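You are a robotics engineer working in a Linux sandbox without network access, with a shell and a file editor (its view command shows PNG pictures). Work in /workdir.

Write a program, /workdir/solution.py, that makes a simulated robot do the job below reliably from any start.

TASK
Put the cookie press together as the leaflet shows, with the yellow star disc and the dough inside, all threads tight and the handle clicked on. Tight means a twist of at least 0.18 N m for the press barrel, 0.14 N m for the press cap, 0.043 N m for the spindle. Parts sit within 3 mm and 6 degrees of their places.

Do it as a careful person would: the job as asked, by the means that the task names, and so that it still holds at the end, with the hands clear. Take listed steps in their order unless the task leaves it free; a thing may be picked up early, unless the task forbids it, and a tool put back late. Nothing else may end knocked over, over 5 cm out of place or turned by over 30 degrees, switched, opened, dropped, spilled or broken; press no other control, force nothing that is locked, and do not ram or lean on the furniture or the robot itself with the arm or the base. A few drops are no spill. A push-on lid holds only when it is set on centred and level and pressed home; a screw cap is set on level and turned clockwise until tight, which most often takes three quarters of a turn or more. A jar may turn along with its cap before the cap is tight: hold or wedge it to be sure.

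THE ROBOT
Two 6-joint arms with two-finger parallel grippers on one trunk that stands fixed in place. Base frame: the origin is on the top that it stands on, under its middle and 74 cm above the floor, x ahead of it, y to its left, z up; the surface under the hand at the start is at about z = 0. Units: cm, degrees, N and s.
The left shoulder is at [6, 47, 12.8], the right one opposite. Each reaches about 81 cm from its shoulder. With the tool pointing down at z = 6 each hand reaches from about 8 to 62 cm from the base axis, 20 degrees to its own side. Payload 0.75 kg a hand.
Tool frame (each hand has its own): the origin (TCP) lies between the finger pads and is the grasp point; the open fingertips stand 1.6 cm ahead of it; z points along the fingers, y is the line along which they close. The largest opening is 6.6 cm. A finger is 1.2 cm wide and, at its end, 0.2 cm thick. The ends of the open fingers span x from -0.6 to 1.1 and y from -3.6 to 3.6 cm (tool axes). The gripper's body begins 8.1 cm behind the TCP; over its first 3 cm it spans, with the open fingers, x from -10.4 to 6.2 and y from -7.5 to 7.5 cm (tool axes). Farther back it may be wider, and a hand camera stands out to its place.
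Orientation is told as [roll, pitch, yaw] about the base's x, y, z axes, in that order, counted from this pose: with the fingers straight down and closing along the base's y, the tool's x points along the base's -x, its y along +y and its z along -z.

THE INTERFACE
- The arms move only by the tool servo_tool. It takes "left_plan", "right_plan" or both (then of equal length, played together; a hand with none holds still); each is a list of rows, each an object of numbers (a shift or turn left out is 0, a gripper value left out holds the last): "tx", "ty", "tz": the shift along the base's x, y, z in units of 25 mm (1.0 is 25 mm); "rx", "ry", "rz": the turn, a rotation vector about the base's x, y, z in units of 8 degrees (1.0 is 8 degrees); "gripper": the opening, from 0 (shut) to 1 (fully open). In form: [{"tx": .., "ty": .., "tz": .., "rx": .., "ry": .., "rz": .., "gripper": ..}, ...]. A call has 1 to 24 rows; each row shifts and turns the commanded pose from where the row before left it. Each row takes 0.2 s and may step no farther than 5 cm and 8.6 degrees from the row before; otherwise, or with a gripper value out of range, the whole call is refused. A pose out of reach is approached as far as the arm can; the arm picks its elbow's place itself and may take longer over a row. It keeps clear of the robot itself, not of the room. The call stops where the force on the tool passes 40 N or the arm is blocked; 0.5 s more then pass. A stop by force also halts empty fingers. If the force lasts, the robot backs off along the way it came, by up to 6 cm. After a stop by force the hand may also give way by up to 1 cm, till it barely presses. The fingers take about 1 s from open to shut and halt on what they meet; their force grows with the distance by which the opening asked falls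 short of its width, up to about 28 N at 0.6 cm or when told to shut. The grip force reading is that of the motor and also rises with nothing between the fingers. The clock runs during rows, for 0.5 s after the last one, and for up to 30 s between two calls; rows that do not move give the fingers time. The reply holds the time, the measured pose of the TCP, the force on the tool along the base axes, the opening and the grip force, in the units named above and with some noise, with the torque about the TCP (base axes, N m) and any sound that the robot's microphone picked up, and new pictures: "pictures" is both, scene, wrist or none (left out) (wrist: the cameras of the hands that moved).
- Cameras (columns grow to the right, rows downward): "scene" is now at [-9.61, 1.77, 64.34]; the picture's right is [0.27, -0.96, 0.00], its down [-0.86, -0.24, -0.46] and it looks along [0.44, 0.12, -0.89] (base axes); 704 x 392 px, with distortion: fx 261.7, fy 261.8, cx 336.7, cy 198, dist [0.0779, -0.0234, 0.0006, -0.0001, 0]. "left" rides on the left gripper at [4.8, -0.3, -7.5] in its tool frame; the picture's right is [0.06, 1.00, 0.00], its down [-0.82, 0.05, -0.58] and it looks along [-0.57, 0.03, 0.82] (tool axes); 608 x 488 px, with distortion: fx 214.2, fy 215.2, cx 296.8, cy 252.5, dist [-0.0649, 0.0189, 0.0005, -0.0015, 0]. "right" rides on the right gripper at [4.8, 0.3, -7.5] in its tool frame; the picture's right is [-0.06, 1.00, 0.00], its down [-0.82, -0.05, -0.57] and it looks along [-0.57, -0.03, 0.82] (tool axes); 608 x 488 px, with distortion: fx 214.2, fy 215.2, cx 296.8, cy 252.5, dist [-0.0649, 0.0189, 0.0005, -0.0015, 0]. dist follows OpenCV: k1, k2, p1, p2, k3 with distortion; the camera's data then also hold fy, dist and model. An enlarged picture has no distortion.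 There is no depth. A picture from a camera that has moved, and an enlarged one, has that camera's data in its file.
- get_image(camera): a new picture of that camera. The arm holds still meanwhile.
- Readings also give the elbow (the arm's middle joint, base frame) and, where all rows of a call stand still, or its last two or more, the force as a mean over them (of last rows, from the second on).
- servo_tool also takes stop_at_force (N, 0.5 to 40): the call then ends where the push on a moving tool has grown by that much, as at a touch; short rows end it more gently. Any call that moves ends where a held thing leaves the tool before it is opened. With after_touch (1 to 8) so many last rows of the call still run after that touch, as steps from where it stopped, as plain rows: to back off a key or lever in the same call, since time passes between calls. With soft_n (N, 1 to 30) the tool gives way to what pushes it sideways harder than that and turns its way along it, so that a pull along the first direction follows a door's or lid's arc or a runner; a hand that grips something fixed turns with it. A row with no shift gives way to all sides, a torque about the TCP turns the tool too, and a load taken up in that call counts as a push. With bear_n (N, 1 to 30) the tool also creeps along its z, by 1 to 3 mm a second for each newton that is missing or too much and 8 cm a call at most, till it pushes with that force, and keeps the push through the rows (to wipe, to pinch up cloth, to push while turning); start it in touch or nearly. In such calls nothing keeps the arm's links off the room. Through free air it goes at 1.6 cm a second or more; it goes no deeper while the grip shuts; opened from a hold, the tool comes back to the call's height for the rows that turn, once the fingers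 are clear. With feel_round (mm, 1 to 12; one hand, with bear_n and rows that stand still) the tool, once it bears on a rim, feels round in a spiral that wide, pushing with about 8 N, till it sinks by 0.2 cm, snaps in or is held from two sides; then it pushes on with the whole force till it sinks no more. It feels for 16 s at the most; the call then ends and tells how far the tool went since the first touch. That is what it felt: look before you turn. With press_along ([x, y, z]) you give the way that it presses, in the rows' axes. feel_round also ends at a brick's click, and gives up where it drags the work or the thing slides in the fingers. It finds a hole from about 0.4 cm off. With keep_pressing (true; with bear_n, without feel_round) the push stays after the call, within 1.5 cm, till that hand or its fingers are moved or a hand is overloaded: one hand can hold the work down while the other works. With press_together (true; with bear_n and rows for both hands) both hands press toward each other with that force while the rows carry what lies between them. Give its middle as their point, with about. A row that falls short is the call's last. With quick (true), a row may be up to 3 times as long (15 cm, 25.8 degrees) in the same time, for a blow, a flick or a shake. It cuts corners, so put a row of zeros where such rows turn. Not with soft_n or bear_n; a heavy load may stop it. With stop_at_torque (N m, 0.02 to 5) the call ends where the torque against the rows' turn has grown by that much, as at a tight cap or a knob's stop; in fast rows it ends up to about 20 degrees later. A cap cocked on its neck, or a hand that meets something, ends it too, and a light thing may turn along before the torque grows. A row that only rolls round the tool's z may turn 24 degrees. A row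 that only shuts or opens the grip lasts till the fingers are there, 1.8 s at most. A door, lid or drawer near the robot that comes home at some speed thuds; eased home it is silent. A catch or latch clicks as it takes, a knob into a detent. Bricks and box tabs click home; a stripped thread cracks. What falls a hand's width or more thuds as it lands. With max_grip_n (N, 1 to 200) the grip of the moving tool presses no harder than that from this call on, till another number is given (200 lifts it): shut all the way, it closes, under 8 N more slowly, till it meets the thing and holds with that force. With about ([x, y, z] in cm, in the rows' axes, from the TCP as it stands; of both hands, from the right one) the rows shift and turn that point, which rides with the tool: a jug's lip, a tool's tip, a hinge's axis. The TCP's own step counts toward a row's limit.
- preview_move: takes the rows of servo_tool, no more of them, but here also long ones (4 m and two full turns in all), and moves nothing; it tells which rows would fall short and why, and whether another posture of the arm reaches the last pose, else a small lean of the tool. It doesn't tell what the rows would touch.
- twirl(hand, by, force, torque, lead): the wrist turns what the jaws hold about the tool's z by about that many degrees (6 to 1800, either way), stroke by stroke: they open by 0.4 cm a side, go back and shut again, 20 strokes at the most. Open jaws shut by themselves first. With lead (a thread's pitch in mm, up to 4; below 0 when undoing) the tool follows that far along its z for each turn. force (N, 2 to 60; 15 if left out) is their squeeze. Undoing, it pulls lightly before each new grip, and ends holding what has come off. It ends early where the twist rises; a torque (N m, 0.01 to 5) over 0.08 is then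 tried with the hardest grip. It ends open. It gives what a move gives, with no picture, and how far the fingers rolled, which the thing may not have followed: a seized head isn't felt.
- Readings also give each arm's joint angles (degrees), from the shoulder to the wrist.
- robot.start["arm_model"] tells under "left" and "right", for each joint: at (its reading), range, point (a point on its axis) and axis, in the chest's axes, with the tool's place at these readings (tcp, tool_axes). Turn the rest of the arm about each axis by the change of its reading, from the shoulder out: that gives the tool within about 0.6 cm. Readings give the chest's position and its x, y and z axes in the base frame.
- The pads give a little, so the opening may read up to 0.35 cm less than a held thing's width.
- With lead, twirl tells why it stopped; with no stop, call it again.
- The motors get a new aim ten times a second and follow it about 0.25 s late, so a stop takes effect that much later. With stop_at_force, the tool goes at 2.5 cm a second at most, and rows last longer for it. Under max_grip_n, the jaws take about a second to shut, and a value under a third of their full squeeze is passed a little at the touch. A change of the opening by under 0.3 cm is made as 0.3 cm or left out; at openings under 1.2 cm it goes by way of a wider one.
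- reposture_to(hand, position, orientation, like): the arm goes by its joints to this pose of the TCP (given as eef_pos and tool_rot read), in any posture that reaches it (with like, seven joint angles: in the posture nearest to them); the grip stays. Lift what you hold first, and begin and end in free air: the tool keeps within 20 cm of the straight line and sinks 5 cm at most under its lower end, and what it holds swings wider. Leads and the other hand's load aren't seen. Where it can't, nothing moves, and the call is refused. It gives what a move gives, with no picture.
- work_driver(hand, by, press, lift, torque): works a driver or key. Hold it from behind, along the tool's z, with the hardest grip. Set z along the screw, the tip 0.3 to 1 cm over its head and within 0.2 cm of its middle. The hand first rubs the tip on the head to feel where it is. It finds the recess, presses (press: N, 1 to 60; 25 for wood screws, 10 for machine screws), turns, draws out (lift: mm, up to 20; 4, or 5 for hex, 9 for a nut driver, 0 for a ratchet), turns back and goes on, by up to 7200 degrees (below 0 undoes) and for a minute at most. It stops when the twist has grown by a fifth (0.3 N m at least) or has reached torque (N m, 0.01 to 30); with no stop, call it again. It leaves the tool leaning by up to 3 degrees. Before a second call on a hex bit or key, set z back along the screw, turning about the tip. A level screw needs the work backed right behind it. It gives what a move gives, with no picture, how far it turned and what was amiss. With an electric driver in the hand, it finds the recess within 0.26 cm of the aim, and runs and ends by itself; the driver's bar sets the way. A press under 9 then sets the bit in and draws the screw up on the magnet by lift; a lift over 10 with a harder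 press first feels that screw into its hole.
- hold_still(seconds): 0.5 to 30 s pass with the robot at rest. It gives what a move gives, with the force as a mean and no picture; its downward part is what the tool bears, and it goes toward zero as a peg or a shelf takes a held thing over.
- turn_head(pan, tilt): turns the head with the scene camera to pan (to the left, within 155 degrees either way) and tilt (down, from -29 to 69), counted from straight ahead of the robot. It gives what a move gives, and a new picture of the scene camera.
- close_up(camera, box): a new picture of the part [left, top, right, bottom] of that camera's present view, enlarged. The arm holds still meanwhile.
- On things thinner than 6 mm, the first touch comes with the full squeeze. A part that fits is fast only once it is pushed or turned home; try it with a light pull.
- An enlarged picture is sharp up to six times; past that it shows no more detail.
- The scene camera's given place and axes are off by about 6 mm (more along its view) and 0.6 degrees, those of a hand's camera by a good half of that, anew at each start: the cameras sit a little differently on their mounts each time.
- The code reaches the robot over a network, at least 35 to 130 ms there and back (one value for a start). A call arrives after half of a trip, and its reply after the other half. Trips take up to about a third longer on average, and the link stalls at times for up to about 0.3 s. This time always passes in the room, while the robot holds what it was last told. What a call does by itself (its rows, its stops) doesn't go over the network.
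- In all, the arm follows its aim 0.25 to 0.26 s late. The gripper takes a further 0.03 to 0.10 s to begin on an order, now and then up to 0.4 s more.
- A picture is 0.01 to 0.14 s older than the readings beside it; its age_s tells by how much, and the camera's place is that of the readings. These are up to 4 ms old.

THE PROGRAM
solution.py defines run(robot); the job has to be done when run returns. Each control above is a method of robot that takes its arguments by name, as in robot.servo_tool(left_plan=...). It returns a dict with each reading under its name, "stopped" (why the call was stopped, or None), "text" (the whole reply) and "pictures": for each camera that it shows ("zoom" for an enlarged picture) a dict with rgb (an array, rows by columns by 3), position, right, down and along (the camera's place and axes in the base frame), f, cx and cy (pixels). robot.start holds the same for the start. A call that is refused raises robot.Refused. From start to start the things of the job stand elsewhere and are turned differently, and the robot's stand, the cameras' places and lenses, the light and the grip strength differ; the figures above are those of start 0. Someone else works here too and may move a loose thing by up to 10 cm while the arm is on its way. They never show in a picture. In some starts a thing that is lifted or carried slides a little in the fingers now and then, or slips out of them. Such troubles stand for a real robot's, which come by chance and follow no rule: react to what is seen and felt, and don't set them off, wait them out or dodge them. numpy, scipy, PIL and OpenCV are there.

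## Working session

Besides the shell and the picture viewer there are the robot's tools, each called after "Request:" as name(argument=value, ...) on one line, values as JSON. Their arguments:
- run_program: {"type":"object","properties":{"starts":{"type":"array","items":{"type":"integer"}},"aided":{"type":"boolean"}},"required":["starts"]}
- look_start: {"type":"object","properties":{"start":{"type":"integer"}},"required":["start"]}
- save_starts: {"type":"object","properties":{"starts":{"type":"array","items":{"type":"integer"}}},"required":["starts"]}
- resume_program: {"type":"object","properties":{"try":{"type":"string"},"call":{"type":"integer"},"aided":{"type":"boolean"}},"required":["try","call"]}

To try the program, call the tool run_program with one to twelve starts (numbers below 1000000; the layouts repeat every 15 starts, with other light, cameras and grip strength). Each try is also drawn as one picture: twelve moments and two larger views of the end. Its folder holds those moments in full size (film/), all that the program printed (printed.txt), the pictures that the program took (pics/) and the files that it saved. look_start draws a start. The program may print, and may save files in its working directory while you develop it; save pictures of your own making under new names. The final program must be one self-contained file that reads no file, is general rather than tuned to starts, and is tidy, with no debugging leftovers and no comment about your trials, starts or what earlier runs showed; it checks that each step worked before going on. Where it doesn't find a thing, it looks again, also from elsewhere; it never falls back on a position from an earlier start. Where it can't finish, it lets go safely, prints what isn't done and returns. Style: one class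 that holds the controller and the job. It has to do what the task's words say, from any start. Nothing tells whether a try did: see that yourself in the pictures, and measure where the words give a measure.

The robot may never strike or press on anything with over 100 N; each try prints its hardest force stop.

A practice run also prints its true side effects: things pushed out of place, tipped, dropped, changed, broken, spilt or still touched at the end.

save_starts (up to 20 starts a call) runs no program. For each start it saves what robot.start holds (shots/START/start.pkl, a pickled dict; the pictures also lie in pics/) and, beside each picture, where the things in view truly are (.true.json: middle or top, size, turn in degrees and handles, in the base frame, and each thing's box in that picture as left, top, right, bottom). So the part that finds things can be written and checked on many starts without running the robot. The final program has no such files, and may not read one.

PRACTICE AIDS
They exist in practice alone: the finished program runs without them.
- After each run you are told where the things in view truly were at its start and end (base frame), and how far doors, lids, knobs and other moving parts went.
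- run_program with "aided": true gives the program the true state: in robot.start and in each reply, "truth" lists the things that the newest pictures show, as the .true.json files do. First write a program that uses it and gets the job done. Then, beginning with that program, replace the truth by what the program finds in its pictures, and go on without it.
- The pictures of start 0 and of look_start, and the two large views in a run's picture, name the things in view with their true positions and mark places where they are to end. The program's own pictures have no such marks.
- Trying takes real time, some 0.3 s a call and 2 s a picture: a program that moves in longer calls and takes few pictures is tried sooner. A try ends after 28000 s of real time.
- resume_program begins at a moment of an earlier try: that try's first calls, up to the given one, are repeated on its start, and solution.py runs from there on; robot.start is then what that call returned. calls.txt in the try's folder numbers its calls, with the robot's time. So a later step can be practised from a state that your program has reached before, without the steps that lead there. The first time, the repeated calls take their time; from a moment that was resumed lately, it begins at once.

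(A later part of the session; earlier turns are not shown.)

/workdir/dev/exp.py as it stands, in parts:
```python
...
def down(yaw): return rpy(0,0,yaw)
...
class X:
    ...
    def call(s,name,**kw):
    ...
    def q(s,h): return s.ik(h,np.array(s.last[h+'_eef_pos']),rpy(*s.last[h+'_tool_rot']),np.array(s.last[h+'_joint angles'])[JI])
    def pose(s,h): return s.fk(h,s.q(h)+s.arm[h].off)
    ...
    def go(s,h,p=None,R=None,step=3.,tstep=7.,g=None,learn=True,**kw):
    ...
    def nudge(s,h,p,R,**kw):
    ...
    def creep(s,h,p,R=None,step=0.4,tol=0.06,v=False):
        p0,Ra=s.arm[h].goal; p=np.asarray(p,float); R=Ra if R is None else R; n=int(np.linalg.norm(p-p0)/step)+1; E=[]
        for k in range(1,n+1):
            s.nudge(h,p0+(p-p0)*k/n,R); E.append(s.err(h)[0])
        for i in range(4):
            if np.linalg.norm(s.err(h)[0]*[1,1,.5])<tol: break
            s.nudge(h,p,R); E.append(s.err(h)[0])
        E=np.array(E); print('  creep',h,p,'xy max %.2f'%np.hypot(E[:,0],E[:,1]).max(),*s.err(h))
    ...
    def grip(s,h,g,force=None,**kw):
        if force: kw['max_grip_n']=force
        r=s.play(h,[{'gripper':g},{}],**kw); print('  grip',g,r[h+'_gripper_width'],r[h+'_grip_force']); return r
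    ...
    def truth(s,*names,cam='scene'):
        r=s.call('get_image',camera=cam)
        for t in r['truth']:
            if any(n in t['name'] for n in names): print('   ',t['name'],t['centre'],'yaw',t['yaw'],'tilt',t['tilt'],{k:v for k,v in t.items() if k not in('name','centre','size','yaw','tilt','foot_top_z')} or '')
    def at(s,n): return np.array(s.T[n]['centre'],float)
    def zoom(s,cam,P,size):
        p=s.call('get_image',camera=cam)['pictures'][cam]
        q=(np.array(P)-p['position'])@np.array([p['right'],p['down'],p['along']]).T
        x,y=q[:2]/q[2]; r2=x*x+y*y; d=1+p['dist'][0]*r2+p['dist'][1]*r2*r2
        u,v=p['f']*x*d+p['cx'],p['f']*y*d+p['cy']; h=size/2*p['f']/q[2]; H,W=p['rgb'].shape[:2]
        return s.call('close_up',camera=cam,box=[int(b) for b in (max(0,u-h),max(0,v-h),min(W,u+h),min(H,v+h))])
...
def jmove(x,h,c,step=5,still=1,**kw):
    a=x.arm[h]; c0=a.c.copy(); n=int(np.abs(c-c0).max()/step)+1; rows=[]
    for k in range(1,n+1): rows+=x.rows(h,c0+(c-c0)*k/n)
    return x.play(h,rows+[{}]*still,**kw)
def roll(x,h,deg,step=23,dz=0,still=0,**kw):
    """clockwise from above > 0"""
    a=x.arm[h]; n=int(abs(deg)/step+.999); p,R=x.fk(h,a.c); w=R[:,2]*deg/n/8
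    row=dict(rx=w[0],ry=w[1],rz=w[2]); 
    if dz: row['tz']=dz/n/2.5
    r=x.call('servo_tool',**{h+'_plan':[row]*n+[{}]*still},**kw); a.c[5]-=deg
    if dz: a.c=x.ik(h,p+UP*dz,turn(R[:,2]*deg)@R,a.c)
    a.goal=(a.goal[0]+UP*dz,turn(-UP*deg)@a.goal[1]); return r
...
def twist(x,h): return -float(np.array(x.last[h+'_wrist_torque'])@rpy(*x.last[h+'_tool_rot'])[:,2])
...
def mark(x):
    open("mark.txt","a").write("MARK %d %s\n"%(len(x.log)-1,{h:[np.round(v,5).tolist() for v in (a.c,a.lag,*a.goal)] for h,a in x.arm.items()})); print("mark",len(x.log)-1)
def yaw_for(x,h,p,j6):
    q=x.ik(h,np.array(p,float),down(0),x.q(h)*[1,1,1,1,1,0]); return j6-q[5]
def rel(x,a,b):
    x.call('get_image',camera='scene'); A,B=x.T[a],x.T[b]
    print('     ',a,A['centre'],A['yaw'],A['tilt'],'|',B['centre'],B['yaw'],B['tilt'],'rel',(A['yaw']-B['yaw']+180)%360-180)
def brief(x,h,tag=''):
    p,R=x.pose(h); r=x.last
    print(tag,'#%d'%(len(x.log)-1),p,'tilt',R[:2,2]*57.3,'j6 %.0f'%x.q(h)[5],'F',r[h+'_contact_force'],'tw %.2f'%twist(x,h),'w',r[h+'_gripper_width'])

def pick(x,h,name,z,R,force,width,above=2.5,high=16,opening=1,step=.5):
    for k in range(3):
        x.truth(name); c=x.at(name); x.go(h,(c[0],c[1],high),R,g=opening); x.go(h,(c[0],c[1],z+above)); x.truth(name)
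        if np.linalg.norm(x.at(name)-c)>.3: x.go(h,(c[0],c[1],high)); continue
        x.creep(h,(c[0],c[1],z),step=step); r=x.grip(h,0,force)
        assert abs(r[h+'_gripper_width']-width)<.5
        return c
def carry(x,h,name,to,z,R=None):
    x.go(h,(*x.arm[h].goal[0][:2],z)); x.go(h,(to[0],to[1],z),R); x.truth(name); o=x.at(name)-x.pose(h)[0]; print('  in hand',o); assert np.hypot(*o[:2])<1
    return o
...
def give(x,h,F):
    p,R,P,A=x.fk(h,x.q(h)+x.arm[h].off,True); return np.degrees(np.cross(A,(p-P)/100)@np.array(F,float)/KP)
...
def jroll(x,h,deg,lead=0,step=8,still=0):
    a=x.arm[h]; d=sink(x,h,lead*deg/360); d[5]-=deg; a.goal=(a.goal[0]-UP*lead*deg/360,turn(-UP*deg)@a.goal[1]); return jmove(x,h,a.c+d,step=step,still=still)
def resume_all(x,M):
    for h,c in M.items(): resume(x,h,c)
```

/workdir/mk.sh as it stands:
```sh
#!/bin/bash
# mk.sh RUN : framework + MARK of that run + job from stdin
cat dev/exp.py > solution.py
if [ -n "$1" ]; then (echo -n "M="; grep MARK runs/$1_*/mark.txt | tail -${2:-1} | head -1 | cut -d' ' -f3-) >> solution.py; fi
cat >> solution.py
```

Request:
resume_program(try="022_start0", call=353, aided=true)

```text
start 0: the program crashed; ended at 349 s after 3 calls; force stops 0; side effects: none; picture: runs/023_start0/film.png
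truly, at the start (base frame, cm): press foot ring middle [16.3, 6.3, 1.4], turned -105.0 degrees; star disc middle [-0.5, 21.3, 2.4], turned -69.0 degrees; dough log middle [11.2, 30.2, 3.6], turned -85.0 degrees; piston middle [19.3, -5.3, 1.4], turned -88.0 degrees; press barrel middle [19.2, 19.3, 2.5], turned -171.0 degrees; press cap middle [4.5, -26.0, 1.3], turned -122.0 degrees; spindle middle [18.4, -12.6, 5.8], turned -94.0 degrees; press handle middle [30.5, -0.5, 1.2], turned -127.0 degrees; dough saucer middle [20.5, 33.0, 0.4], turned -90.0 degrees; leaflet middle [47.1, -15.8, 13.3], turned -90.0 degrees; flower disc middle [-0.6, 29.1, 2.4], turned -89.0 degrees; spindle block middle [18.4, -12.6, 1.8], turned -94.0 degrees
truly, at the end (base frame, cm): press foot ring middle [16.6, -29.0, 1.4], turned 81.0 degrees; star disc middle [16.6, -29.0, 1.6], turned 113.0 degrees; dough log middle [16.6, -29.0, 5.4], turned -142.0 degrees; piston middle [16.6, -29.0, 10.3], turned -89.0 degrees; press barrel middle [16.6, -29.0, 7.0], turned 101.0 degrees; press cap middle [4.5, -26.0, 1.3], turned -122.0 degrees; spindle middle [18.4, -12.6, 5.8], turned -94.0 degrees; press handle middle [30.5, -0.5, 1.2], turned -127.0 degrees; dough saucer middle [20.5, 33.0, 0.4], turned -90.0 degrees; spindle block middle [18.4, -12.6, 1.8], turned -94.0 degrees; flower disc middle [-0.6, 29.1, 2.4], turned -89.0 degrees; disc board middle [-0.5, 21.3, 1.1], turned -89.0 degrees; leaflet middle [47.1, -15.8, 13.3], turned -90.0 degrees; ribbon disc middle [-0.3, 13.5, 2.4], turned -49.0 degrees
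    press barrel [16.6, -29.0, 7.0] yaw 101.0 tilt 0 
    press cap [4.5, -26.0, 1.3] yaw -122.0 tilt 0 
  #3 servo_tool: None right hand out of reach, approached as far as the arm can: row 9 (row 9: joint 6 at its end (1 is at the shoulder); short by 0.6 cm and 6.0 degrees)
Traceback (most recent call last):
  File "solution.py", line 139, in run
    try: job(x)
         ~~~^^^
  File "solution.py", line 194, in job
    pick(x,h,'press cap',3.35,down(170),200,2.4,above=3,high=18,opening=.6); o=carry(x,h,'press cap',S,18,down(yaw_for(x,h,S+UP*9,160)))
    ~~~~^^^^^^^^^^^^^^^^^^^^^^^^^^^^^^^^^^^^^^^^^^^^^^^^^^^^^^^^^^^^^^^^^^^
  File "solution.py", line 173, in pick
    x.truth(name); c=x.at(name); x.go(h,(c[0],c[1],high),R,g=opening); x.go(h,(c[0],c[1],z+above)); x.truth(name)
                                 ~~~~^^^^^^^^^^^^^^^^^^^^^^^^^^^^^^^^
  File "solution.py", line 76, in go
    r=s.play(h,rows+[{}],**kw)
  File "solution.py", line 62, in play
    r=s.call('servo_tool',**{h+'_plan':rows[:24]},**kw,**({'pictures':pic} if pic and len(rows)<=24 else {})); rows=rows[24:]
  File "solution.py", line 38, in call
    if 'out of reach' in r['text'] or 'passed its limit' in r['text']: raise RuntimeError('guard')
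                                                                       ^^^^^^^^^^^^^^^^^^^^^^^^^^^
RuntimeError: guard
```

```bash
cd /workdir; cat runs/023_start0/printed.txt | cut -c1-130 | sed -n 1,36p; tail -1 runs/023_start0/calls.txt
```

```text
    press barrel [16.6, -29.0, 7.0] yaw 101.0 tilt 0 
    press cap [4.5, -26.0, 1.3] yaw -122.0 tilt 0 
  #3 servo_tool: None right hand out of reach, approached as far as the arm can: row 9 (row 9: joint 6 at its end (1 is at the sho
Traceback (most recent call last):
  File "solution.py", line 139, in run
    try: job(x)
         ~~~^^^
  File "solution.py", line 194, in job
    pick(x,h,'press cap',3.35,down(170),200,2.4,above=3,high=18,opening=.6); o=carry(x,h,'press cap',S,18,down(yaw_for(x,h,S+UP*9,
    ~~~~^^^^^^^^^^^^^^^^^^^^^^^^^^^^^^^^^^^^^^^^^^^^^^^^^^^^^^^^^^^^^^^^^^^
  File "solution.py", line 173, in pick
    x.truth(name); c=x.at(name); x.go(h,(c[0],c[1],high),R,g=opening); x.go(h,(c[0],c[1],z+above)); x.truth(name)
                                 ~~~~^^^^^^^^^^^^^^^^^^^^^^^^^^^^^^^^
  File "solution.py", line 76, in go
    r=s.play(h,rows+[{}],**kw)
  File "solution.py", line 62, in play
    r=s.call('servo_tool',**{h+'_plan':rows[:24]},**kw,**({'pictures':pic} if pic and len(rows)<=24 else {})); rows=rows[24:]
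  File "solution.py", line 38, in call
    if 'out of reach' in r['text'] or 'passed its limit' in r['text']: raise RuntimeError('guard')
                                                                       ^^^^^^^^^^^^^^^^^^^^^^^^^^^
RuntimeError: guard
356 349.4 s servo_tool
```

```bash
cd /workdir; sed -i "s/3.35,down(170)/3.35,down(-104)/" solution.py
```

```text
(no output)
```

Request:
resume_program(try="022_start0", call=353, aided=true)

```text
start 0: the program crashed; ended at 349 s after 3 calls; force stops 0; side effects: none; picture: runs/024_start0/film.png
truly, at the start (base frame, cm): press foot ring middle [16.3, 6.3, 1.4], turned -105.0 degrees; star disc middle [-0.5, 21.3, 2.4], turned -69.0 degrees; dough log middle [11.2, 30.2, 3.6], turned -85.0 degrees; piston middle [19.3, -5.3, 1.4], turned -88.0 degrees; press barrel middle [19.2, 19.3, 2.5], turned -171.0 degrees; press cap middle [4.5, -26.0, 1.3], turned -122.0 degrees; spindle middle [18.4, -12.6, 5.8], turned -94.0 degrees; press handle middle [30.5, -0.5, 1.2], turned -127.0 degrees; dough saucer middle [20.5, 33.0, 0.4], turned -90.0 degrees; leaflet middle [47.1, -15.8, 13.3], turned -90.0 degrees; flower disc middle [-0.6, 29.1, 2.4], turned -89.0 degrees; spindle block middle [18.4, -12.6, 1.8], turned -94.0 degrees
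truly, at the end (base frame, cm): press foot ring middle [16.6, -29.0, 1.4], turned 81.0 degrees; star disc middle [16.6, -29.0, 1.6], turned 113.0 degrees; dough log middle [16.6, -29.0, 5.4], turned -142.0 degrees; piston middle [16.6, -29.0, 10.3], turned -89.0 degrees; press barrel middle [16.6, -29.0, 7.0], turned 101.0 degrees; press cap middle [4.5, -26.0, 1.3], turned -122.0 degrees; spindle middle [18.4, -12.6, 5.8], turned -94.0 degrees; press handle middle [30.5, -0.5, 1.2], turned -127.0 degrees; dough saucer middle [20.5, 33.0, 0.4], turned -90.0 degrees; spindle block middle [18.4, -12.6, 1.8], turned -94.0 degrees; flower disc middle [-0.6, 29.1, 2.4], turned -89.0 degrees; disc board middle [-0.5, 21.3, 1.1], turned -89.0 degrees; ribbon disc middle [-0.3, 13.5, 2.4], turned -49.0 degrees; leaflet middle [47.1, -15.8, 13.3], turned -90.0 degrees
    press barrel [16.6, -29.0, 7.0] yaw 101.0 tilt 0 
    press cap [4.5, -26.0, 1.3] yaw -122.0 tilt 0 
  #3 servo_tool: None right hand out of reach, approached as far as the arm can: row 6 (row 6: joint 6 at its end (1 is at the shoulder); short by 0.3 cm and 1.0 degrees)
Traceback (most recent call last):
  File "solution.py", line 139, in run
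    try: job(x)
         ~~~^^^
  File "solution.py", line 194, in job
    pick(x,h,'press cap',3.35,down(-104),200,2.4,above=3,high=18,opening=.6); o=carry(x,h,'press cap',S,18,down(yaw_for(x,h,S+UP*9,160)))
    ~~~~^^^^^^^^^^^^^^^^^^^^^^^^^^^^^^^^^^^^^^^^^^^^^^^^^^^^^^^^^^^^^^^^^^^^
  File "solution.py", line 173, in pick
    x.truth(name); c=x.at(name); x.go(h,(c[0],c[1],high),R,g=opening); x.go(h,(c[0],c[1],z+above)); x.truth(name)
                                 ~~~~^^^^^^^^^^^^^^^^^^^^^^^^^^^^^^^^
  File "solution.py", line 76, in go
    r=s.play(h,rows+[{}],**kw)
  File "solution.py", line 62, in play
    r=s.call('servo_tool',**{h+'_plan':rows[:24]},**kw,**({'pictures':pic} if pic and len(rows)<=24 else {})); rows=rows[24:]
  File "solution.py", line 38, in call
    if 'out of reach' in r['text'] or 'passed its limit' in r['text']: raise RuntimeError('guard')
                                                                       ^^^^^^^^^^^^^^^^^^^^^^^^^^^
RuntimeError: guard
```

```bash
cd /workdir; cat runs/024_start0/printed.txt | cut -c1-130 | sed -n 1,38p; tail -1 runs/024_start0/calls.txt
```

```text
    press barrel [16.6, -29.0, 7.0] yaw 101.0 tilt 0 
    press cap [4.5, -26.0, 1.3] yaw -122.0 tilt 0 
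  #3 servo_tool: None right hand out of reach, approached as far as the arm can: row 6 (row 6: joint 6 at its end (1 is at the sho
Traceback (most recent call last):
  File "solution.py", line 139, in run
    try: job(x)
         ~~~^^^
  File "solution.py", line 194, in job
    pick(x,h,'press cap',3.35,down(-104),200,2.4,above=3,high=18,opening=.6); o=carry(x,h,'press cap',S,18,down(yaw_for(x,h,S+UP*9
    ~~~~^^^^^^^^^^^^^^^^^^^^^^^^^^^^^^^^^^^^^^^^^^^^^^^^^^^^^^^^^^^^^^^^^^^^
  File "solution.py", line 173, in pick
    x.truth(name); c=x.at(name); x.go(h,(c[0],c[1],high),R,g=opening); x.go(h,(c[0],c[1],z+above)); x.truth(name)
                                 ~~~~^^^^^^^^^^^^^^^^^^^^^^^^^^^^^^^^
  File "solution.py", line 76, in go
    r=s.play(h,rows+[{}],**kw)
  File "solution.py", line 62, in play
    r=s.call('servo_tool',**{h+'_plan':rows[:24]},**kw,**({'pictures':pic} if pic and len(rows)<=24 else {})); rows=rows[24:]
  File "solution.py", line 38, in call
    if 'out of reach' in r['text'] or 'passed its limit' in r['text']: raise RuntimeError('guard')
                                                                       ^^^^^^^^^^^^^^^^^^^^^^^^^^^
RuntimeError: guard
356 348.8 s servo_tool
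```

```bash
cd /workdir; sed -i "s/3.35,down(-104)/3.35,down(76)/" solution.py
```

```text
(no output)
```

Request:
resume_program(try="022_start0", call=353, aided=true)

```text
start 0: the program crashed; ended at 387 s after 47 calls; force stops 0; side effects: press cap is still touched; picture: runs/025_start0/film.png
truly, at the start (base frame, cm): press foot ring middle [16.3, 6.3, 1.4], turned -105.0 degrees; star disc middle [-0.5, 21.3, 2.4], turned -69.0 degrees; dough log middle [11.2, 30.2, 3.6], turned -85.0 degrees; piston middle [19.3, -5.3, 1.4], turned -88.0 degrees; press barrel middle [19.2, 19.3, 2.5], turned -171.0 degrees; press cap middle [4.5, -26.0, 1.3], turned -122.0 degrees; spindle middle [18.4, -12.6, 5.8], turned -94.0 degrees; press handle middle [30.5, -0.5, 1.2], turned -127.0 degrees; dough saucer middle [20.5, 33.0, 0.4], turned -90.0 degrees; leaflet middle [47.1, -15.8, 13.3], turned -90.0 degrees; flower disc middle [-0.6, 29.1, 2.4], turned -89.0 degrees; spindle block middle [18.4, -12.6, 1.8], turned -94.0 degrees
truly, at the end (base frame, cm): press foot ring middle [16.9, -28.8, 1.4], turned 84.0 degrees; star disc middle [16.9, -28.8, 1.6], turned 116.0 degrees; dough log middle [16.9, -28.7, 5.4], turned -140.0 degrees; piston middle [17.0, -28.8, 10.4], turned -85.0 degrees; press barrel middle [16.9, -28.8, 7.2], turned -129.0 degrees; press cap middle [17.0, -28.7, 13.3], turned 32.0 degrees; spindle middle [18.4, -12.6, 5.8], turned -94.0 degrees; press handle middle [30.5, -0.5, 1.2], turned -127.0 degrees; spindle block middle [18.4, -12.6, 1.8], turned -94.0 degrees; dough saucer middle [20.5, 33.0, 0.4], turned -90.0 degrees; leaflet middle [47.1, -15.8, 13.3], turned -90.0 degrees; flower disc middle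 [-0.6, 29.1, 2.4], turned -89.0 degrees; disc board middle [-0.5, 21.3, 1.1], turned -89.0 degrees; ribbon disc middle [-0.3, 13.5, 2.4], turned -49.0 degrees
 15.29] tilt [-0.01  0.39] j6 -40 F [-0.5, -1.9, 19.2] tw 0.00 w 2.13
 #36 [ 16.96 -28.82  15.29] tilt [0.23 0.83] j6 -40 F [-4.2, -9.5, 30.6] tw 0.04 w 2.13
      press cap [16.8, -28.8, 13.2] -101.0 1 | [16.7, -28.9, 7.1] 101.0 1 rel 158.0
 #39 [ 16.96 -28.8   15.27] tilt [0.33 0.86] j6 -40 F [-2.9, -4.8, 28.3] tw -0.02 w 2.13
      press cap [16.8, -28.8, 13.2] -101.0 1 | [16.7, -28.9, 7.1] 101.0 1 rel 158.0
 #41 [ 16.99 -28.89  15.21] tilt [0.1  0.77] j6 -80 F [-4.4, -4.9, 28.3] tw -0.08 w 2.13
      press cap [16.9, -28.9, 13.2] -63.0 0 | [16.8, -28.9, 7.1] 136.0 0 rel 161.0
 #43 [ 16.96 -28.95  15.21] tilt [0.06 0.65] j6 -119 F [-4.2, -8.1, 31.1] tw -0.13 w 2.13
      press cap [16.9, -28.8, 13.3] -24.0 0 | [16.9, -28.9, 7.1] 175.0 0 rel 161.0
 #45 [ 17.03 -29.01  15.18] tilt [0.18 0.56] j6 -159 F [-3.0, -6.8, 31.4] tw -0.10 w 2.13
      press cap [16.9, -28.8, 13.3] 16.0 0 | [16.9, -28.8, 7.2] -145.0 0 rel 161.0
  #47 servo_tool: None right hand out of reach, approached as far as the arm can: row 3 (row 3: joint 6 at its end (1 is at the shoulder); short by 0.2 cm and 4.0 degrees)
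Traceback (most recent call last):
  File "solution.py", line 139, in run
    try: job(x)
         ~~~^^^
  File "solution.py", line 199, in job
    for i in range(8): jroll(x,h,40,.3); brief(x,h); rel(x,'press cap','press barrel')
                       ~~~~~^^^^^^^^^^^
  File "solution.py", line 188, in jroll
    a=x.arm[h]; d=sink(x,h,lead*deg/360); d[5]-=deg; a.goal=(a.goal[0]-UP*lead*deg/360,turn(-UP*deg)@a.goal[1]); return jmove(x,h,a.c+d,step=step,still=still)
                                                                                                                        ~~~~~^^^^^^^^^^^^^^^^^^^^^^^^^^^^^^^^^
  File "solution.py", line 145, in jmove
    return x.play(h,rows+[{}]*still,**kw)
           ~~~~~~^^^^^^^^^^^^^^^^^^^^^^^^
  File "solution.py", line 62, in play
    r=s.call('servo_tool',**{h+'_plan':rows[:24]},**kw,**({'pictures':pic} if pic and len(rows)<=24 else {})); rows=rows[24:]
  File "solution.py", line 38, in call
    if 'out of reach' in r['text'] or 'passed its limit' in r['text']: raise RuntimeError('guard')
                                                                       ^^^^^^^^^^^^^^^^^^^^^^^^^^^
RuntimeError: guard
```

```bash
cd /workdir; cat runs/025_start0/printed.txt | cut -c1-130 | sed -n 1,38p; tail -1 runs/025_start0/calls.txt
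```

```text
    press barrel [16.6, -29.0, 7.0] yaw 101.0 tilt 0 
    press cap [4.5, -26.0, 1.3] yaw -122.0 tilt 0 
    press cap [4.5, -26.0, 1.3] yaw -122.0 tilt 0 
  creep right [  4.5  -26.     3.35] xy max 0.15 [-0.15  0.04  0.04] [0.21 0.08 0.54]
  grip 0 2.13 28.2
    press cap [16.5, -28.8, 16.0] yaw -99.0 tilt 0 
  in hand [-0.27 -0.06 -2.1 ]
  creep right [ 16.87 -28.94  16.  ] xy max 0.12 [-0.06  0.02  0.03] [-0.07  0.34 -0.22]
    press barrel [16.6, -29.0, 7.0] yaw 101.0 tilt 0 
    press cap [16.6, -29.0, 14.0] yaw -100.0 tilt 0 
 #32 [ 16.89 -28.86  15.87] tilt [-0.1   0.37] j6 -40 F [1.9, 5.2, 3.1] tw 0.03 w 2.13
 #33 [ 16.86 -28.93  15.46] tilt [-0.11  0.38] j6 -40 F [2.8, 4.8, 2.7] tw 0.04 w 2.13
 #34 [ 16.87 -28.94  15.31] tilt [-0.19  0.26] j6 -40 F [0.3, 0.1, 8.8] tw -0.02 w 2.13
 #35 [ 16.88 -28.98  15.29] tilt [-0.01  0.39] j6 -40 F [-0.5, -1.9, 19.2] tw 0.00 w 2.13
 #36 [ 16.96 -28.82  15.29] tilt [0.23 0.83] j6 -40 F [-4.2, -9.5, 30.6] tw 0.04 w 2.13
      press cap [16.8, -28.8, 13.2] -101.0 1 | [16.7, -28.9, 7.1] 101.0 1 rel 158.0
 #39 [ 16.96 -28.8   15.27] tilt [0.33 0.86] j6 -40 F [-2.9, -4.8, 28.3] tw -0.02 w 2.13
      press cap [16.8, -28.8, 13.2] -101.0 1 | [16.7, -28.9, 7.1] 101.0 1 rel 158.0
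 #41 [ 16.99 -28.89  15.21] tilt [0.1  0.77] j6 -80 F [-4.4, -4.9, 28.3] tw -0.08 w 2.13
      press cap [16.9, -28.9, 13.2] -63.0 0 | [16.8, -28.9, 7.1] 136.0 0 rel 161.0
 #43 [ 16.96 -28.95  15.21] tilt [0.06 0.65] j6 -119 F [-4.2, -8.1, 31.1] tw -0.13 w 2.13
      press cap [16.9, -28.8, 13.3] -24.0 0 | [16.9, -28.9, 7.1] 175.0 0 rel 161.0
 #45 [ 17.03 -29.01  15.18] tilt [0.18 0.56] j6 -159 F [-3.0, -6.8, 31.4] tw -0.10 w 2.13
      press cap [16.9, -28.8, 13.3] 16.0 0 | [16.9, -28.8, 7.2] -145.0 0 rel 161.0
  #47 servo_tool: None right hand out of reach, approached as far as the arm can: row 3 (row 3: joint 6 at its end (1 is at the sh
Traceback (most recent call last):
  File "solution.py", line 139, in run
    try: job(x)
         ~~~^^^
  File "solution.py", line 199, in job
    for i in range(8): jroll(x,h,40,.3); brief(x,h); rel(x,'press cap','press barrel')
                       ~~~~~^^^^^^^^^^^
  File "solution.py", line 188, in jroll
    a=x.arm[h]; d=sink(x,h,lead*deg/360); d[5]-=deg; a.goal=(a.goal[0]-UP*lead*deg/360,turn(-UP*deg)@a.goal[1]); return jmove(x,h,
400 387.2 s servo_tool
```

```bash
cd /workdir; python3 - <<'EOF'
s=open('dev/exp.py').read()
s=s.replace("**kw); a.c[5]-=deg\n","**kw); a.c[5]-=deg*SG[h]\n").replace("d[5]-=deg;","d[5]-=deg*SG[h];").replace("return j6-q[5]","return j6-q[5]*SG[h]")
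s+='''SG={'left':1,'right':-1}
def land(x,h,p,zmin,step=.2,rise=5):
    a=x.arm[h]; z=x.pose(h)[0][2]; keep=a.lag.copy(); F=[]
    while z>zmin:
        z-=step; x.nudge(h,np.array((p[0],p[1],z)),a.goal[1]); brief(x,h); f=x.last[h+'_contact_force'][2]
        if F and f>np.median(F)+rise: break
        F.append(f); keep=a.lag.copy()
    a.lag=keep; a.goal=(x.pose(h)[0],a.goal[1])
def bear(x,h,n):
    a=x.arm[h]; c=x.q(h)+a.lag.mean(0)+give(x,h,(0,0,-n)); c[5]=a.c[5]; jmove(x,h,c,step=.7,still=2); a.goal=(x.pose(h)[0],a.goal[1])
'''
open('dev/exp.py','w').write(s)
EOF
./mk.sh 022 <<'EOF'
def job(x):
    h='right'; resume_all(x,M); a=x.arm[h]; x.truth('barrel'); S=x.at('press barrel')
    pick(x,h,'press cap',3.35,down(76),200,2.4,above=3,high=18,opening=.6); o=carry(x,h,'press cap',S,18,down(yaw_for(x,h,S+UP*9,160)))
    x.creep(h,(S[0]-o[0],S[1]-o[1],16.2),step=.5); x.truth('cap','barrel'); x.zoom(h,(S[0],S[1],13),9)
    land(x,h,S-o,14.5)
    rel(x,'press cap','press barrel'); bear(x,h,10); brief(x,h); rel(x,'press cap','press barrel')
    for k in range(2):
        for i in range(8): jroll(x,h,40,.3); brief(x,h); rel(x,'press cap','press barrel')
        bear(x,h,0); x.grip(h,.6); x.creep(h,x.pose(h)[0]+UP*.4); roll(x,h,-320); x.truth('cap'); c=x.at('press cap')
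        x.creep(h,(c[0],c[1],c[2]+2.1)); x.grip(h,0,200); bear(x,h,10); brief(x,h); mark(x)
EOF
```

```text
(no output)
```

Request:
resume_program(try="022_start0", call=353, aided=true)

```text
start 0: the program ran to its end; ended at 434 s after 90 calls; force stops 0; side effects: press cap is still touched; picture: runs/026_start0/film.png
truly, at the start (base frame, cm): press foot ring middle [16.3, 6.3, 1.4], turned -105.0 degrees; star disc middle [-0.5, 21.3, 2.4], turned -69.0 degrees; dough log middle [11.2, 30.2, 3.6], turned -85.0 degrees; piston middle [19.3, -5.3, 1.4], turned -88.0 degrees; press barrel middle [19.2, 19.3, 2.5], turned -171.0 degrees; press cap middle [4.5, -26.0, 1.3], turned -122.0 degrees; spindle middle [18.4, -12.6, 5.8], turned -94.0 degrees; press handle middle [30.5, -0.5, 1.2], turned -127.0 degrees; dough saucer middle [20.5, 33.0, 0.4], turned -90.0 degrees; leaflet middle [47.1, -15.8, 13.3], turned -90.0 degrees; flower disc middle [-0.6, 29.1, 2.4], turned -89.0 degrees; spindle block middle [18.4, -12.6, 1.8], turned -94.0 degrees
truly, at the end (base frame, cm): press foot ring middle [16.4, -28.7, 1.4], turned 75.0 degrees; star disc middle [16.4, -28.6, 1.6], turned 107.0 degrees; dough log middle [16.4, -28.6, 5.4], turned -149.0 degrees; piston middle [16.4, -28.6, 10.4], turned -93.0 degrees; press barrel middle [16.4, -28.6, 7.1], turned 95.0 degrees; press cap middle [16.4, -28.6, 12.7], turned 101.0 degrees; spindle middle [18.4, -12.6, 5.8], turned -94.0 degrees; press handle middle [30.5, -0.5, 1.2], turned -127.0 degrees; spindle block middle [18.4, -12.6, 1.8], turned -94.0 degrees; dough saucer middle [20.5, 33.0, 0.4], turned -90.0 degrees; flower disc middle [-0.6, 29.1, 2.4], turned -89.0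 degrees; leaflet middle [47.1, -15.8, 13.3], turned -90.0 degrees; disc board middle [-0.5, 21.3, 1.1], turned -89.0 degrees; ribbon disc middle [-0.3, 13.5, 2.4], turned -49.0 degrees
    press cap [16.6, -29.1, 13.0] 140.0 0 | [16.6, -29.1, 7.0] 100.0 0 rel 40.0
 #44 [ 16.85 -29.22  14.89] tilt [ 0.27 -0.15] j6 120 F [-2.2, -3.9, 15.2] tw 0.05 w 2.13
      press cap [16.6, -29.0, 13.0] 100.0 0 | [16.6, -29.1, 7.0] 100.0 0 rel 0.0
 #46 [ 16.79 -29.22  14.86] tilt [ 0.14 -0.17] j6 160 F [-1.6, -2.8, 15.3] tw 0.09 w 2.13
      press cap [16.6, -29.0, 12.9] 60.0 0 | [16.6, -29.0, 7.0] 100.0 0 rel -40.0
  grip 0.6 3.93 0.1
  creep right [ 16.81 -29.18  15.27] xy max 0.06 [-0.01 -0.03  0.05] [-0.17 -0.14  0.34]
    press cap [16.6, -29.0, 12.9] yaw 60.0 tilt 0 
  creep right [ 16.6 -29.   15. ] xy max 0.12 [-0.04 -0.04 -0.15] [-0.47  0.04  0.06]
  grip 0 2.13 27.7
 #61 [ 16.7  -29.05  14.88] tilt [-0.1 -0.4] j6 -159 F [-0.2, -1.9, 5.7] tw -0.01 w 2.13
mark 61
 #62 [ 16.64 -29.01  14.85] tilt [-0.38 -0.34] j6 -119 F [-0.1, -1.6, 4.7] tw 0.10 w 2.13
      press cap [16.5, -28.9, 12.9] 20.0 0 | [16.5, -29.0, 7.1] 98.0 0 rel -78.0
 #64 [ 16.65 -28.96  14.81] tilt [-0.34 -0.32] j6 -79 F [-0.8, 0.5, 4.8] tw 0.08 w 2.13
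      press cap [16.5, -28.9, 12.9] -19.0 0 | [16.5, -29.0, 7.1] 98.0 0 rel -117.0
 #66 [ 16.67 -28.92  14.75] tilt [-0.34 -0.13] j6 -39 F [1.8, 3.0, 8.6] tw 0.05 w 2.13
      press cap [16.4, -28.9, 12.8] -60.0 0 | [16.4, -28.9, 7.1] 96.0 0 rel -156.0
 #68 [ 16.66 -28.93  14.71] tilt [-0.07 -0.33] j6 1 F [0.9, 1.2, 6.4] tw 0.03 w 2.13
      press cap [16.4, -28.9, 12.8] -100.0 0 | [16.4, -28.9, 7.0] 96.0 0 rel 164.0
 #70 [ 16.67 -28.94  14.67] tilt [-0.19 -0.28] j6 41 F [2.4, 1.6, 8.9] tw 0.01 w 2.13
      press cap [16.4, -28.9, 12.8] -140.0 0 | [16.4, -28.9, 7.1] 96.0 0 rel 124.0
 #72 [ 16.69 -28.96  14.64] tilt [-0.06 -0.31] j6 81 F [1.2, 2.2, 9.7] tw 0.05 w 2.13
      press cap [16.4, -28.8, 12.7] -179.0 0 | [16.4, -28.9, 7.1] 96.0 0 rel 85.0
 #74 [ 16.65 -28.98  14.62] tilt [-0.04 -0.41] j6 121 F [0.1, 1.1, 9.5] tw 0.09 w 2.13
      press cap [16.4, -28.8, 12.7] 141.0 0 | [16.4, -28.8, 7.1] 95.0 0 rel 46.0
 #76 [ 16.61 -28.97  14.59] tilt [-0.24 -0.49] j6 161 F [0.2, 2.0, 9.1] tw 0.07 w 2.13
      press cap [16.4, -28.8, 12.7] 101.0 0 | [16.4, -28.8, 7.1] 95.0 0 rel 6.0
  grip 0.6 3.93 0.2
  creep right [ 16.67 -28.84  15.  ] xy max 0.12 [ 0.01 -0.03 -0.03] [ 0.17 -0.1   0.16]
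    press cap [16.4, -28.7, 12.7] yaw 101.0 tilt 0 
  creep right [ 16.4 -28.7  14.8] xy max 0.04 [-0.01 -0.04 -0.05] [-0.31  0.16  0.86]
  grip 0 2.22 27.7
 #90 [ 16.5  -28.86  14.62] tilt [-0.19 -0.59] j6 -158 F [3.7, 2.7, 9.4] tw -0.01 w 2.19
mark 90
```

```bash
cd /workdir; cat runs/026_start0/printed.txt | cut -c1-130 | sed -n 4,42p; tail -1 runs/026_start0/calls.txt
```

```text
  creep right [  4.5  -26.     3.35] xy max 0.19 [-0.04 -0.02  0.01] [-0.01  0.04  0.34]
  grip 0 2.13 28.0
    press cap [16.5, -28.5, 16.0] yaw 21.0 tilt 1 
  in hand [-0.15  0.16 -1.9 ]
  creep right [ 16.75 -29.16  16.2 ] xy max 0.10 [0.02 0.03 0.04] [-0.43 -0.06  0.41]
    press barrel [16.6, -29.0, 7.0] yaw 101.0 tilt 0 
    press cap [16.6, -29.0, 14.3] yaw 20.0 tilt 0 
 #23 [ 16.75 -29.14  16.05] tilt [ 0.25 -0.03] j6 -159 F [3.9, 6.3, 2.9] tw 0.01 w 2.13
 #24 [ 16.8  -29.26  15.86] tilt [0.26 0.11] j6 -160 F [3.9, 6.8, 2.9] tw -0.03 w 2.13
 #25 [ 16.8  -29.12  15.67] tilt [ 0.17 -0.09] j6 -159 F [0.8, 0.0, 5.1] tw 0.05 w 2.13
 #26 [ 16.66 -29.16  15.38] tilt [ 0.07 -0.29] j6 -159 F [1.2, 0.1, 4.2] tw 0.01 w 2.13
 #27 [ 16.64 -29.14  15.2 ] tilt [ 0.07 -0.29] j6 -159 F [0.1, 1.0, 4.5] tw -0.03 w 2.13
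 #28 [ 16.79 -29.17  15.16] tilt [ 0.15 -0.23] j6 -159 F [-0.8, 0.7, 12.7] tw 0.02 w 2.13
      press cap [16.6, -29.0, 13.2] 20.0 0 | [16.6, -29.1, 7.1] 101.0 0 rel -81.0
 #30 [ 16.79 -29.19  15.15] tilt [ 0.02 -0.07] j6 -159 F [0.3, 0.1, 11.7] tw 0.00 w 2.13
      press cap [16.6, -29.0, 13.2] 20.0 0 | [16.6, -29.1, 7.1] 101.0 0 rel -81.0
 #32 [ 16.71 -29.16  15.09] tilt [-0.07 -0.07] j6 -120 F [-0.2, 2.0, 11.2] tw 0.01 w 2.13
      press cap [16.6, -29.1, 13.2] -20.0 0 | [16.6, -29.1, 7.1] 101.0 0 rel -121.0
 #34 [ 16.72 -29.12  15.05] tilt [-0.08  0.11] j6 -80 F [1.9, 4.5, 10.6] tw 0.03 w 2.13
      press cap [16.6, -29.1, 13.1] -60.0 0 | [16.6, -29.1, 7.0] 100.0 0 rel -160.0
 #36 [ 16.79 -29.08  15.04] tilt [0.1  0.32] j6 -40 F [0.3, 0.1, 12.7] tw 0.03 w 2.13
      press cap [16.6, -29.1, 13.1] -100.0 0 | [16.6, -29.1, 7.0] 100.0 0 rel 160.0
 #38 [ 16.84 -29.12  14.99] tilt [0.17 0.21] j6 0 F [2.1, 2.1, 12.7] tw 0.06 w 2.13
      press cap [16.6, -29.1, 13.1] -140.0 0 | [16.6, -29.1, 7.0] 100.0 0 rel 120.0
 #40 [ 16.88 -29.16  14.96] tilt [0.32 0.07] j6 40 F [2.4, 1.3, 12.6] tw 0.02 w 2.13
      press cap [16.6, -29.1, 13.0] 180.0 0 | [16.6, -29.1, 7.0] 100.0 0 rel 80.0
 #42 [ 16.88 -29.19  14.92] tilt [ 0.37 -0.07] j6 80 F [-1.8, -4.3, 15.5] tw 0.04 w 2.13
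      press cap [16.6, -29.1, 13.0] 140.0 0 | [16.6, -29.1, 7.0] 100.0 0 rel 40.0
 #44 [ 16.85 -29.22  14.89] tilt [ 0.27 -0.15] j6 120 F [-2.2, -3.9, 15.2] tw 0.05 w 2.13
      press cap [16.6, -29.0, 13.0] 100.0 0 | [16.6, -29.1, 7.0] 100.0 0 rel 0.0
 #46 [ 16.79 -29.22  14.86] tilt [ 0.14 -0.17] j6 160 F [-1.6, -2.8, 15.3] tw 0.09 w 2.13
      press cap [16.6, -29.0, 12.9] 60.0 0 | [16.6, -29.0, 7.0] 100.0 0 rel -40.0
  grip 0.6 3.93 0.1
  creep right [ 16.81 -29.18  15.27] xy max 0.06 [-0.01 -0.03  0.05] [-0.17 -0.14  0.34]
    press cap [16.6, -29.0, 12.9] yaw 60.0 tilt 0 
  creep right [ 16.6 -29.   15. ] xy max 0.12 [-0.04 -0.04 -0.15] [-0.47  0.04  0.06]
  grip 0 2.13 27.7
 #61 [ 16.7  -29.05  14.88] tilt [-0.1 -0.4] j6 -159 F [-0.2, -1.9, 5.7] tw -0.01 w 2.13
mark 61
443 433.7 s servo_tool
```

```bash
cd /workdir; ./mk.sh 026 <<'EOF'
def job(x):
    h='right'; resume_all(x,M); a=x.arm[h]; bear(x,h,22); brief(x,h)
    for i in range(14): jroll(x,h,10,.3,still=2); brief(x,h); rel(x,'press cap','press barrel')
    jroll(x,h,-1); bear(x,h,0); x.grip(h,.6); x.creep(h,x.pose(h)[0]+UP*1.5,step=.8); x.go(h,x.pose(h)[0]+UP*5); rel(x,'press cap','press barrel'); rel(x,'press barrel','press foot ring')
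    S=x.at('press cap'); x.zoom(h,S,9); mark(x)
    pick(x,h,'spindle',9.4,down(76),200,1.5,above=4,high=20,opening=.5); x.truth('spindle'); x.creep(h,x.arm[h].goal[0]+UP*4,step=1); x.truth('spindle')
    o=carry(x,h,'spindle',S,25,down(yaw_for(x,h,S+UP*9,160))); x.zoom(h,S+UP*3,12)
    x.creep(h,(S[0]-o[0],S[1]-o[1],23.2),step=.5); x.truth('spindle','cap'); x.zoom(h,S+UP*3,12)
    land(x,h,S-o,20); rel(x,'spindle','press cap'); bear(x,h,5); brief(x,h); mark(x)
    for i in range(8): jroll(x,h,40,.3); brief(x,h); rel(x,'spindle','press cap')
    mark(x)
EOF
```

```text
(no output)
```

Request:
resume_program(try="026_start0", call=443, aided=true)

```text
start 0: the program ran to its end; ended at 512 s after 100 calls; force stops 0; side effects: press spindle is still touched; picture: runs/027_start0/film.png
truly, at the start (base frame, cm): press foot ring middle [16.3, 6.3, 1.4], turned -105.0 degrees; star disc middle [-0.5, 21.3, 2.4], turned -69.0 degrees; dough log middle [11.2, 30.2, 3.6], turned -85.0 degrees; piston middle [19.3, -5.3, 1.4], turned -88.0 degrees; press barrel middle [19.2, 19.3, 2.5], turned -171.0 degrees; press cap middle [4.5, -26.0, 1.3], turned -122.0 degrees; spindle middle [18.4, -12.6, 5.8], turned -94.0 degrees; press handle middle [30.5, -0.5, 1.2], turned -127.0 degrees; dough saucer middle [20.5, 33.0, 0.4], turned -90.0 degrees; leaflet middle [47.1, -15.8, 13.3], turned -90.0 degrees; flower disc middle [-0.6, 29.1, 2.4], turned -89.0 degrees; spindle block middle [18.4, -12.6, 1.8], turned -94.0 degrees
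truly, at the end (base frame, cm): press foot ring middle [16.0, -29.1, 1.4], turned 36.0 degrees; star disc middle [16.1, -29.0, 1.6], turned 67.0 degrees; dough log middle [16.0, -29.0, 5.4], turned 171.0 degrees; piston middle [16.1, -29.1, 10.3], turned -135.0 degrees; press barrel middle [16.0, -29.1, 7.0], turned 53.0 degrees; press cap middle [16.1, -29.1, 12.6], turned -30.0 degrees; spindle middle [16.1, -29.1, 18.3], turned 95.0 degrees; press handle middle [30.5, -0.5, 1.2], turned -127.0 degrees; dough saucer middle [20.5, 33.0, 0.4], turned -90.0 degrees; spindle block middle [18.4, -12.7, 1.8], turned -94.0 degrees; flower disc middle [-0.6, 29.1, 2.4], turned -89.0 degrees; leaflet middle [47.1, -15.8, 13.3], turned -90.0 degrees; disc board middle [-0.5, 21.3, 1.1], turned -89.0 degrees; ribbon disc middle [-0.3, 13.5, 2.4], turned -49.0 degrees
-0.3   0.12 -3.36]
  creep right [ 16.4  -29.22  23.2 ] xy max 0.11 [-0.02 -0.07  0.01] [0.21 0.2  0.17]
    press cap [16.1, -29.1, 12.6] yaw -30.0 tilt 0 
    spindle [16.1, -29.1, 19.8] yaw 51.0 tilt 1 
    spindle block [18.4, -12.7, 1.8] yaw -94.0 tilt 0 
 #75 [ 16.43 -29.26  23.06] tilt [-0.11  0.41] j6 -160 F [3.1, 5.0, 4.2] tw 0.01 w 1.47
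 #76 [ 16.43 -29.3   22.79] tilt [-0.13  0.26] j6 -160 F [3.8, 5.4, 4.1] tw -0.05 w 1.47
 #77 [ 16.41 -29.25  22.76] tilt [-0.11  0.41] j6 -160 F [4.1, 3.5, 5.1] tw -0.02 w 1.47
 #78 [ 16.35 -29.23  22.41] tilt [-0.11  0.41] j6 -160 F [1.8, 2.9, 3.6] tw -0.02 w 1.47
 #79 [ 16.4  -29.15  22.16] tilt [-0.2   0.21] j6 -160 F [-0.2, -0.7, 3.3] tw -0.01 w 1.5
 #80 [ 16.39 -29.15  21.96] tilt [-0.43  0.02] j6 -160 F [-0.1, 1.5, 4.9] tw 0.01 w 1.47
 #81 [ 16.33 -29.26  21.95] tilt [-0.25  0.43] j6 -160 F [2.6, 6.0, 8.9] tw 0.02 w 1.47
 #82 [ 16.29 -29.2   21.95] tilt [0.12 0.61] j6 -160 F [-1.4, -1.4, 16.6] tw -0.03 w 1.47
      spindle [16.1, -29.1, 18.5] 52.0 0 | [16.0, -29.1, 12.6] -30.0 0 rel 82.0
 #84 [ 16.26 -29.19  21.93] tilt [0.34 0.67] j6 -159 F [1.8, 3.2, 13.1] tw -0.02 w 1.47
mark 84
 #85 [ 16.28 -29.19  21.9 ] tilt [0.06 0.8 ] j6 -121 F [1.0, 4.1, 12.9] tw 0.04 w 1.47
      spindle [16.1, -29.1, 18.5] 14.0 0 | [16.0, -29.1, 12.6] -30.0 0 rel 44.0
 #87 [ 16.31 -29.2   21.88] tilt [0.01 1.07] j6 -80 F [0.0, 1.5, 9.6] tw 0.05 w 1.47
      spindle [16.1, -29.1, 18.5] -26.0 0 | [16.0, -29.1, 12.6] -30.0 0 rel 4.0
 #89 [ 16.31 -29.19  21.84] tilt [0.28 1.13] j6 -40 F [1.1, 2.2, 11.1] tw 0.05 w 1.47
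      spindle [16.0, -29.1, 18.4] -66.0 0 | [16.0, -29.1, 12.6] -30.0 0 rel -36.0
 #91 [ 16.31 -29.19  21.79] tilt [0.52 1.15] j6 -0 F [1.9, 3.4, 13.0] tw 0.03 w 1.47
      spindle [16.1, -29.1, 18.4] -106.0 0 | [16.0, -29.1, 12.6] -30.0 0 rel -76.0
 #93 [ 16.33 -29.18  21.75] tilt [0.7  1.14] j6 40 F [0.3, 1.3, 14.6] tw 0.05 w 1.47
      spindle [16.1, -29.1, 18.4] -146.0 0 | [16.0, -29.1, 12.6] -30.0 0 rel -116.0
 #95 [ 16.35 -29.21  21.72] tilt [0.65 0.9 ] j6 80 F [1.2, 1.1, 9.5] tw 0.02 w 1.47
      spindle [16.1, -29.1, 18.3] 174.0 0 | [16.0, -29.1, 12.6] -30.0 0 rel -156.0
 #97 [ 16.34 -29.21  21.68] tilt [0.7  0.76] j6 120 F [-0.8, 0.8, 11.6] tw 0.02 w 1.47
      spindle [16.1, -29.1, 18.3] 135.0 0 | [16.0, -29.1, 12.6] -30.0 0 rel 165.0
 #99 [ 16.3  -29.24  21.63] tilt [0.54 0.76] j6 160 F [-1.9, -0.5, 11.1] tw 0.05 w 1.47
      spindle [16.1, -29.1, 18.3] 95.0 0 | [16.1, -29.1, 12.6] -30.0 0 rel 125.0
mark 100
```

```bash
cd /workdir; cat runs/027_start0/printed.txt | cut -c1-130 | sed -n 1,48p; tail -1 runs/027_start0/calls.txt
```

```text
 #1 [ 16.66 -29.03  14.63] tilt [ 0.01 -0.69] j6 -158 F [3.3, 2.9, 22.6] tw -0.02 w 2.19
 #2 [ 16.61 -29.02  14.59] tilt [-0.03 -0.63] j6 -149 F [2.8, 2.6, 19.5] tw 0.10 w 2.16
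      press cap [16.6, -28.8, 12.7] 95.0 0 | [16.6, -28.8, 7.0] 99.0 0 rel -4.0
 #4 [ 16.58 -29.    14.57] tilt [-0.09 -0.58] j6 -139 F [2.3, 4.0, 19.5] tw 0.08 w 2.16
      press cap [16.6, -28.8, 12.7] 86.0 0 | [16.6, -28.8, 7.0] 99.0 0 rel -13.0
 #6 [ 16.56 -28.99  14.56] tilt [-0.06 -0.6 ] j6 -129 F [3.7, 1.7, 15.0] tw 0.05 w 2.16
      press cap [16.6, -28.8, 12.6] 75.0 0 | [16.6, -28.8, 7.0] 98.0 0 rel -23.0
 #8 [ 16.56 -28.96  14.55] tilt [-0.18 -0.55] j6 -119 F [2.3, 3.9, 19.5] tw 0.09 w 2.16
      press cap [16.6, -28.8, 12.6] 66.0 0 | [16.6, -28.8, 7.0] 98.0 0 rel -32.0
 #10 [ 16.55 -28.91  14.54] tilt [-0.02 -0.43] j6 -109 F [2.1, 3.4, 19.2] tw 0.06 w 2.16
      press cap [16.6, -28.9, 12.6] 56.0 0 | [16.6, -28.9, 7.0] 98.0 0 rel -42.0
 #12 [ 16.56 -28.89  14.53] tilt [-0.1 -0.4] j6 -99 F [2.4, 1.3, 17.5] tw 0.03 w 2.16
      press cap [16.6, -28.9, 12.6] 46.0 0 | [16.6, -28.9, 7.0] 98.0 0 rel -52.0
 #14 [ 16.58 -28.89  14.52] tilt [-0.11 -0.44] j6 -90 F [3.1, 3.3, 18.8] tw 0.11 w 2.16
      press cap [16.6, -28.9, 12.6] 36.0 0 | [16.6, -28.9, 7.0] 97.0 0 rel -61.0
 #16 [ 16.56 -28.93  14.51] tilt [-0.17 -0.47] j6 -80 F [2.4, 2.3, 15.8] tw 0.22 w 2.16
      press cap [16.6, -29.0, 12.6] 27.0 0 | [16.6, -29.0, 7.0] 95.0 0 rel -68.0
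 #18 [ 16.52 -28.93  14.5 ] tilt [-0.01 -0.51] j6 -70 F [-0.2, -2.6, 16.7] tw 0.25 w 2.13
      press cap [16.5, -29.0, 12.6] 18.0 0 | [16.5, -29.0, 7.0] 93.0 0 rel -75.0
 #20 [ 16.49 -28.91  14.51] tilt [-0.24 -0.47] j6 -61 F [3.9, 4.5, 19.5] tw 0.28 w 2.13
      press cap [16.4, -29.1, 12.6] 9.0 0 | [16.4, -29.1, 7.0] 87.0 0 rel -78.0
 #22 [ 16.46 -28.92  14.5 ] tilt [-0.19 -0.56] j6 -51 F [3.9, 5.7, 19.0] tw 0.30 w 2.13
      press cap [16.3, -29.1, 12.6] 0.0 0 | [16.3, -29.1, 7.0] 83.0 0 rel -83.0
 #24 [ 16.44 -28.92  14.49] tilt [-0.17 -0.47] j6 -41 F [2.4, 2.2, 18.5] tw 0.36 w 2.13
      press cap [16.2, -29.1, 12.6] -10.0 0 | [16.2, -29.1, 7.0] 73.0 0 rel -83.0
 #26 [ 16.44 -28.91  14.48] tilt [-0.26 -0.4 ] j6 -31 F [1.5, 0.1, 19.3] tw 0.35 w 2.13
      press cap [16.2, -29.1, 12.6] -19.0 0 | [16.2, -29.1, 7.0] 64.0 0 rel -83.0
 #28 [ 16.4  -28.9   14.47] tilt [-0.22 -0.53] j6 -21 F [1.3, 1.4, 19.9] tw 0.21 w 2.13
      press cap [16.1, -29.1, 12.6] -30.0 0 | [16.1, -29.1, 7.0] 53.0 0 rel -83.0
  grip 0.6 3.93 0.1
  creep right [ 16.34 -28.89  15.96] xy max 0.18 [-0.05 -0.02  0.05] [ 0.19 -0.   -0.39]
      press cap [16.1, -29.1, 12.6] -30.0 0 | [16.1, -29.1, 7.0] 53.0 0 rel -83.0
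      press barrel [16.1, -29.1, 7.0] 53.0 0 | [16.1, -29.1, 1.4] 36.0 0 rel 17.0
mark 40
    spindle [18.4, -12.6, 5.8] yaw -94.0 tilt 0 
    spindle block [18.4, -12.6, 1.8] yaw -94.0 tilt 0 
    spindle [18.4, -12.6, 5.8] yaw -94.0 tilt 0 
    spindle block [18.4, -12.6, 1.8] yaw -94.0 tilt 0 
  creep right [ 18.4 -12.6   9.4] xy max 0.13 [-0.04  0.04 -0.02] [ 0.07 -0.06  0.07]
  grip 0 1.47 28.1
    spindle [18.3, -12.6, 5.8] yaw -94.0 tilt 1 
    spindle block [18.4, -12.6, 1.8] yaw -94.0 tilt 0 
  creep right [ 18.4 -12.6  13.4] xy max 0.21 [-0.03 -0.04  0.08] [ 0.18 -0.03 -0.06]
    spindle [18.4, -12.6, 10.0] yaw -94.0 tilt 1 
    spindle block [18.4, -12.7, 1.8] yaw -94.0 tilt 0 
    spindle [15.8, -29.0, 22.0] yaw 51.0 tilt 1 
    spindle block [18.4, -12.7, 1.8] yaw -94.0 tilt 0 
  in hand [-0.3   0.12 -3.36]
543 512.1 s get_image
```

```bash
cd /workdir; ./mk.sh 027 <<'EOF'
def job(x):
    h='right'; resume_all(x,M); a=x.arm[h]
    for k in range(8):
        bear(x,h,0); x.grip(h,.5); roll(x,h,-320); x.truth('cap'); c=x.at('spindle')
        x.creep(h,(c[0],c[1],c[2]+3.5)); x.grip(h,0,200); bear(x,h,7); brief(x,h); mark(x); r0=None
        for i in range(8):
            jroll(x,h,40,.3,still=2); t=twist(x,h); x.call('get_image',camera='scene'); A,B=x.T['spindle'],x.T['press cap']; r=(A['yaw']-B['yaw']+180)%360-180
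            print(k,i,'tw %.2f'%t,A['centre'],r,B['yaw'],x.last[h+'_contact_force'][2],x.T['piston']['centre'][2])
            if r0 is not None and abs((r-r0+180)%360-180)<10: mark(x); return
            r0=r
EOF
```

```text
(no output)
```

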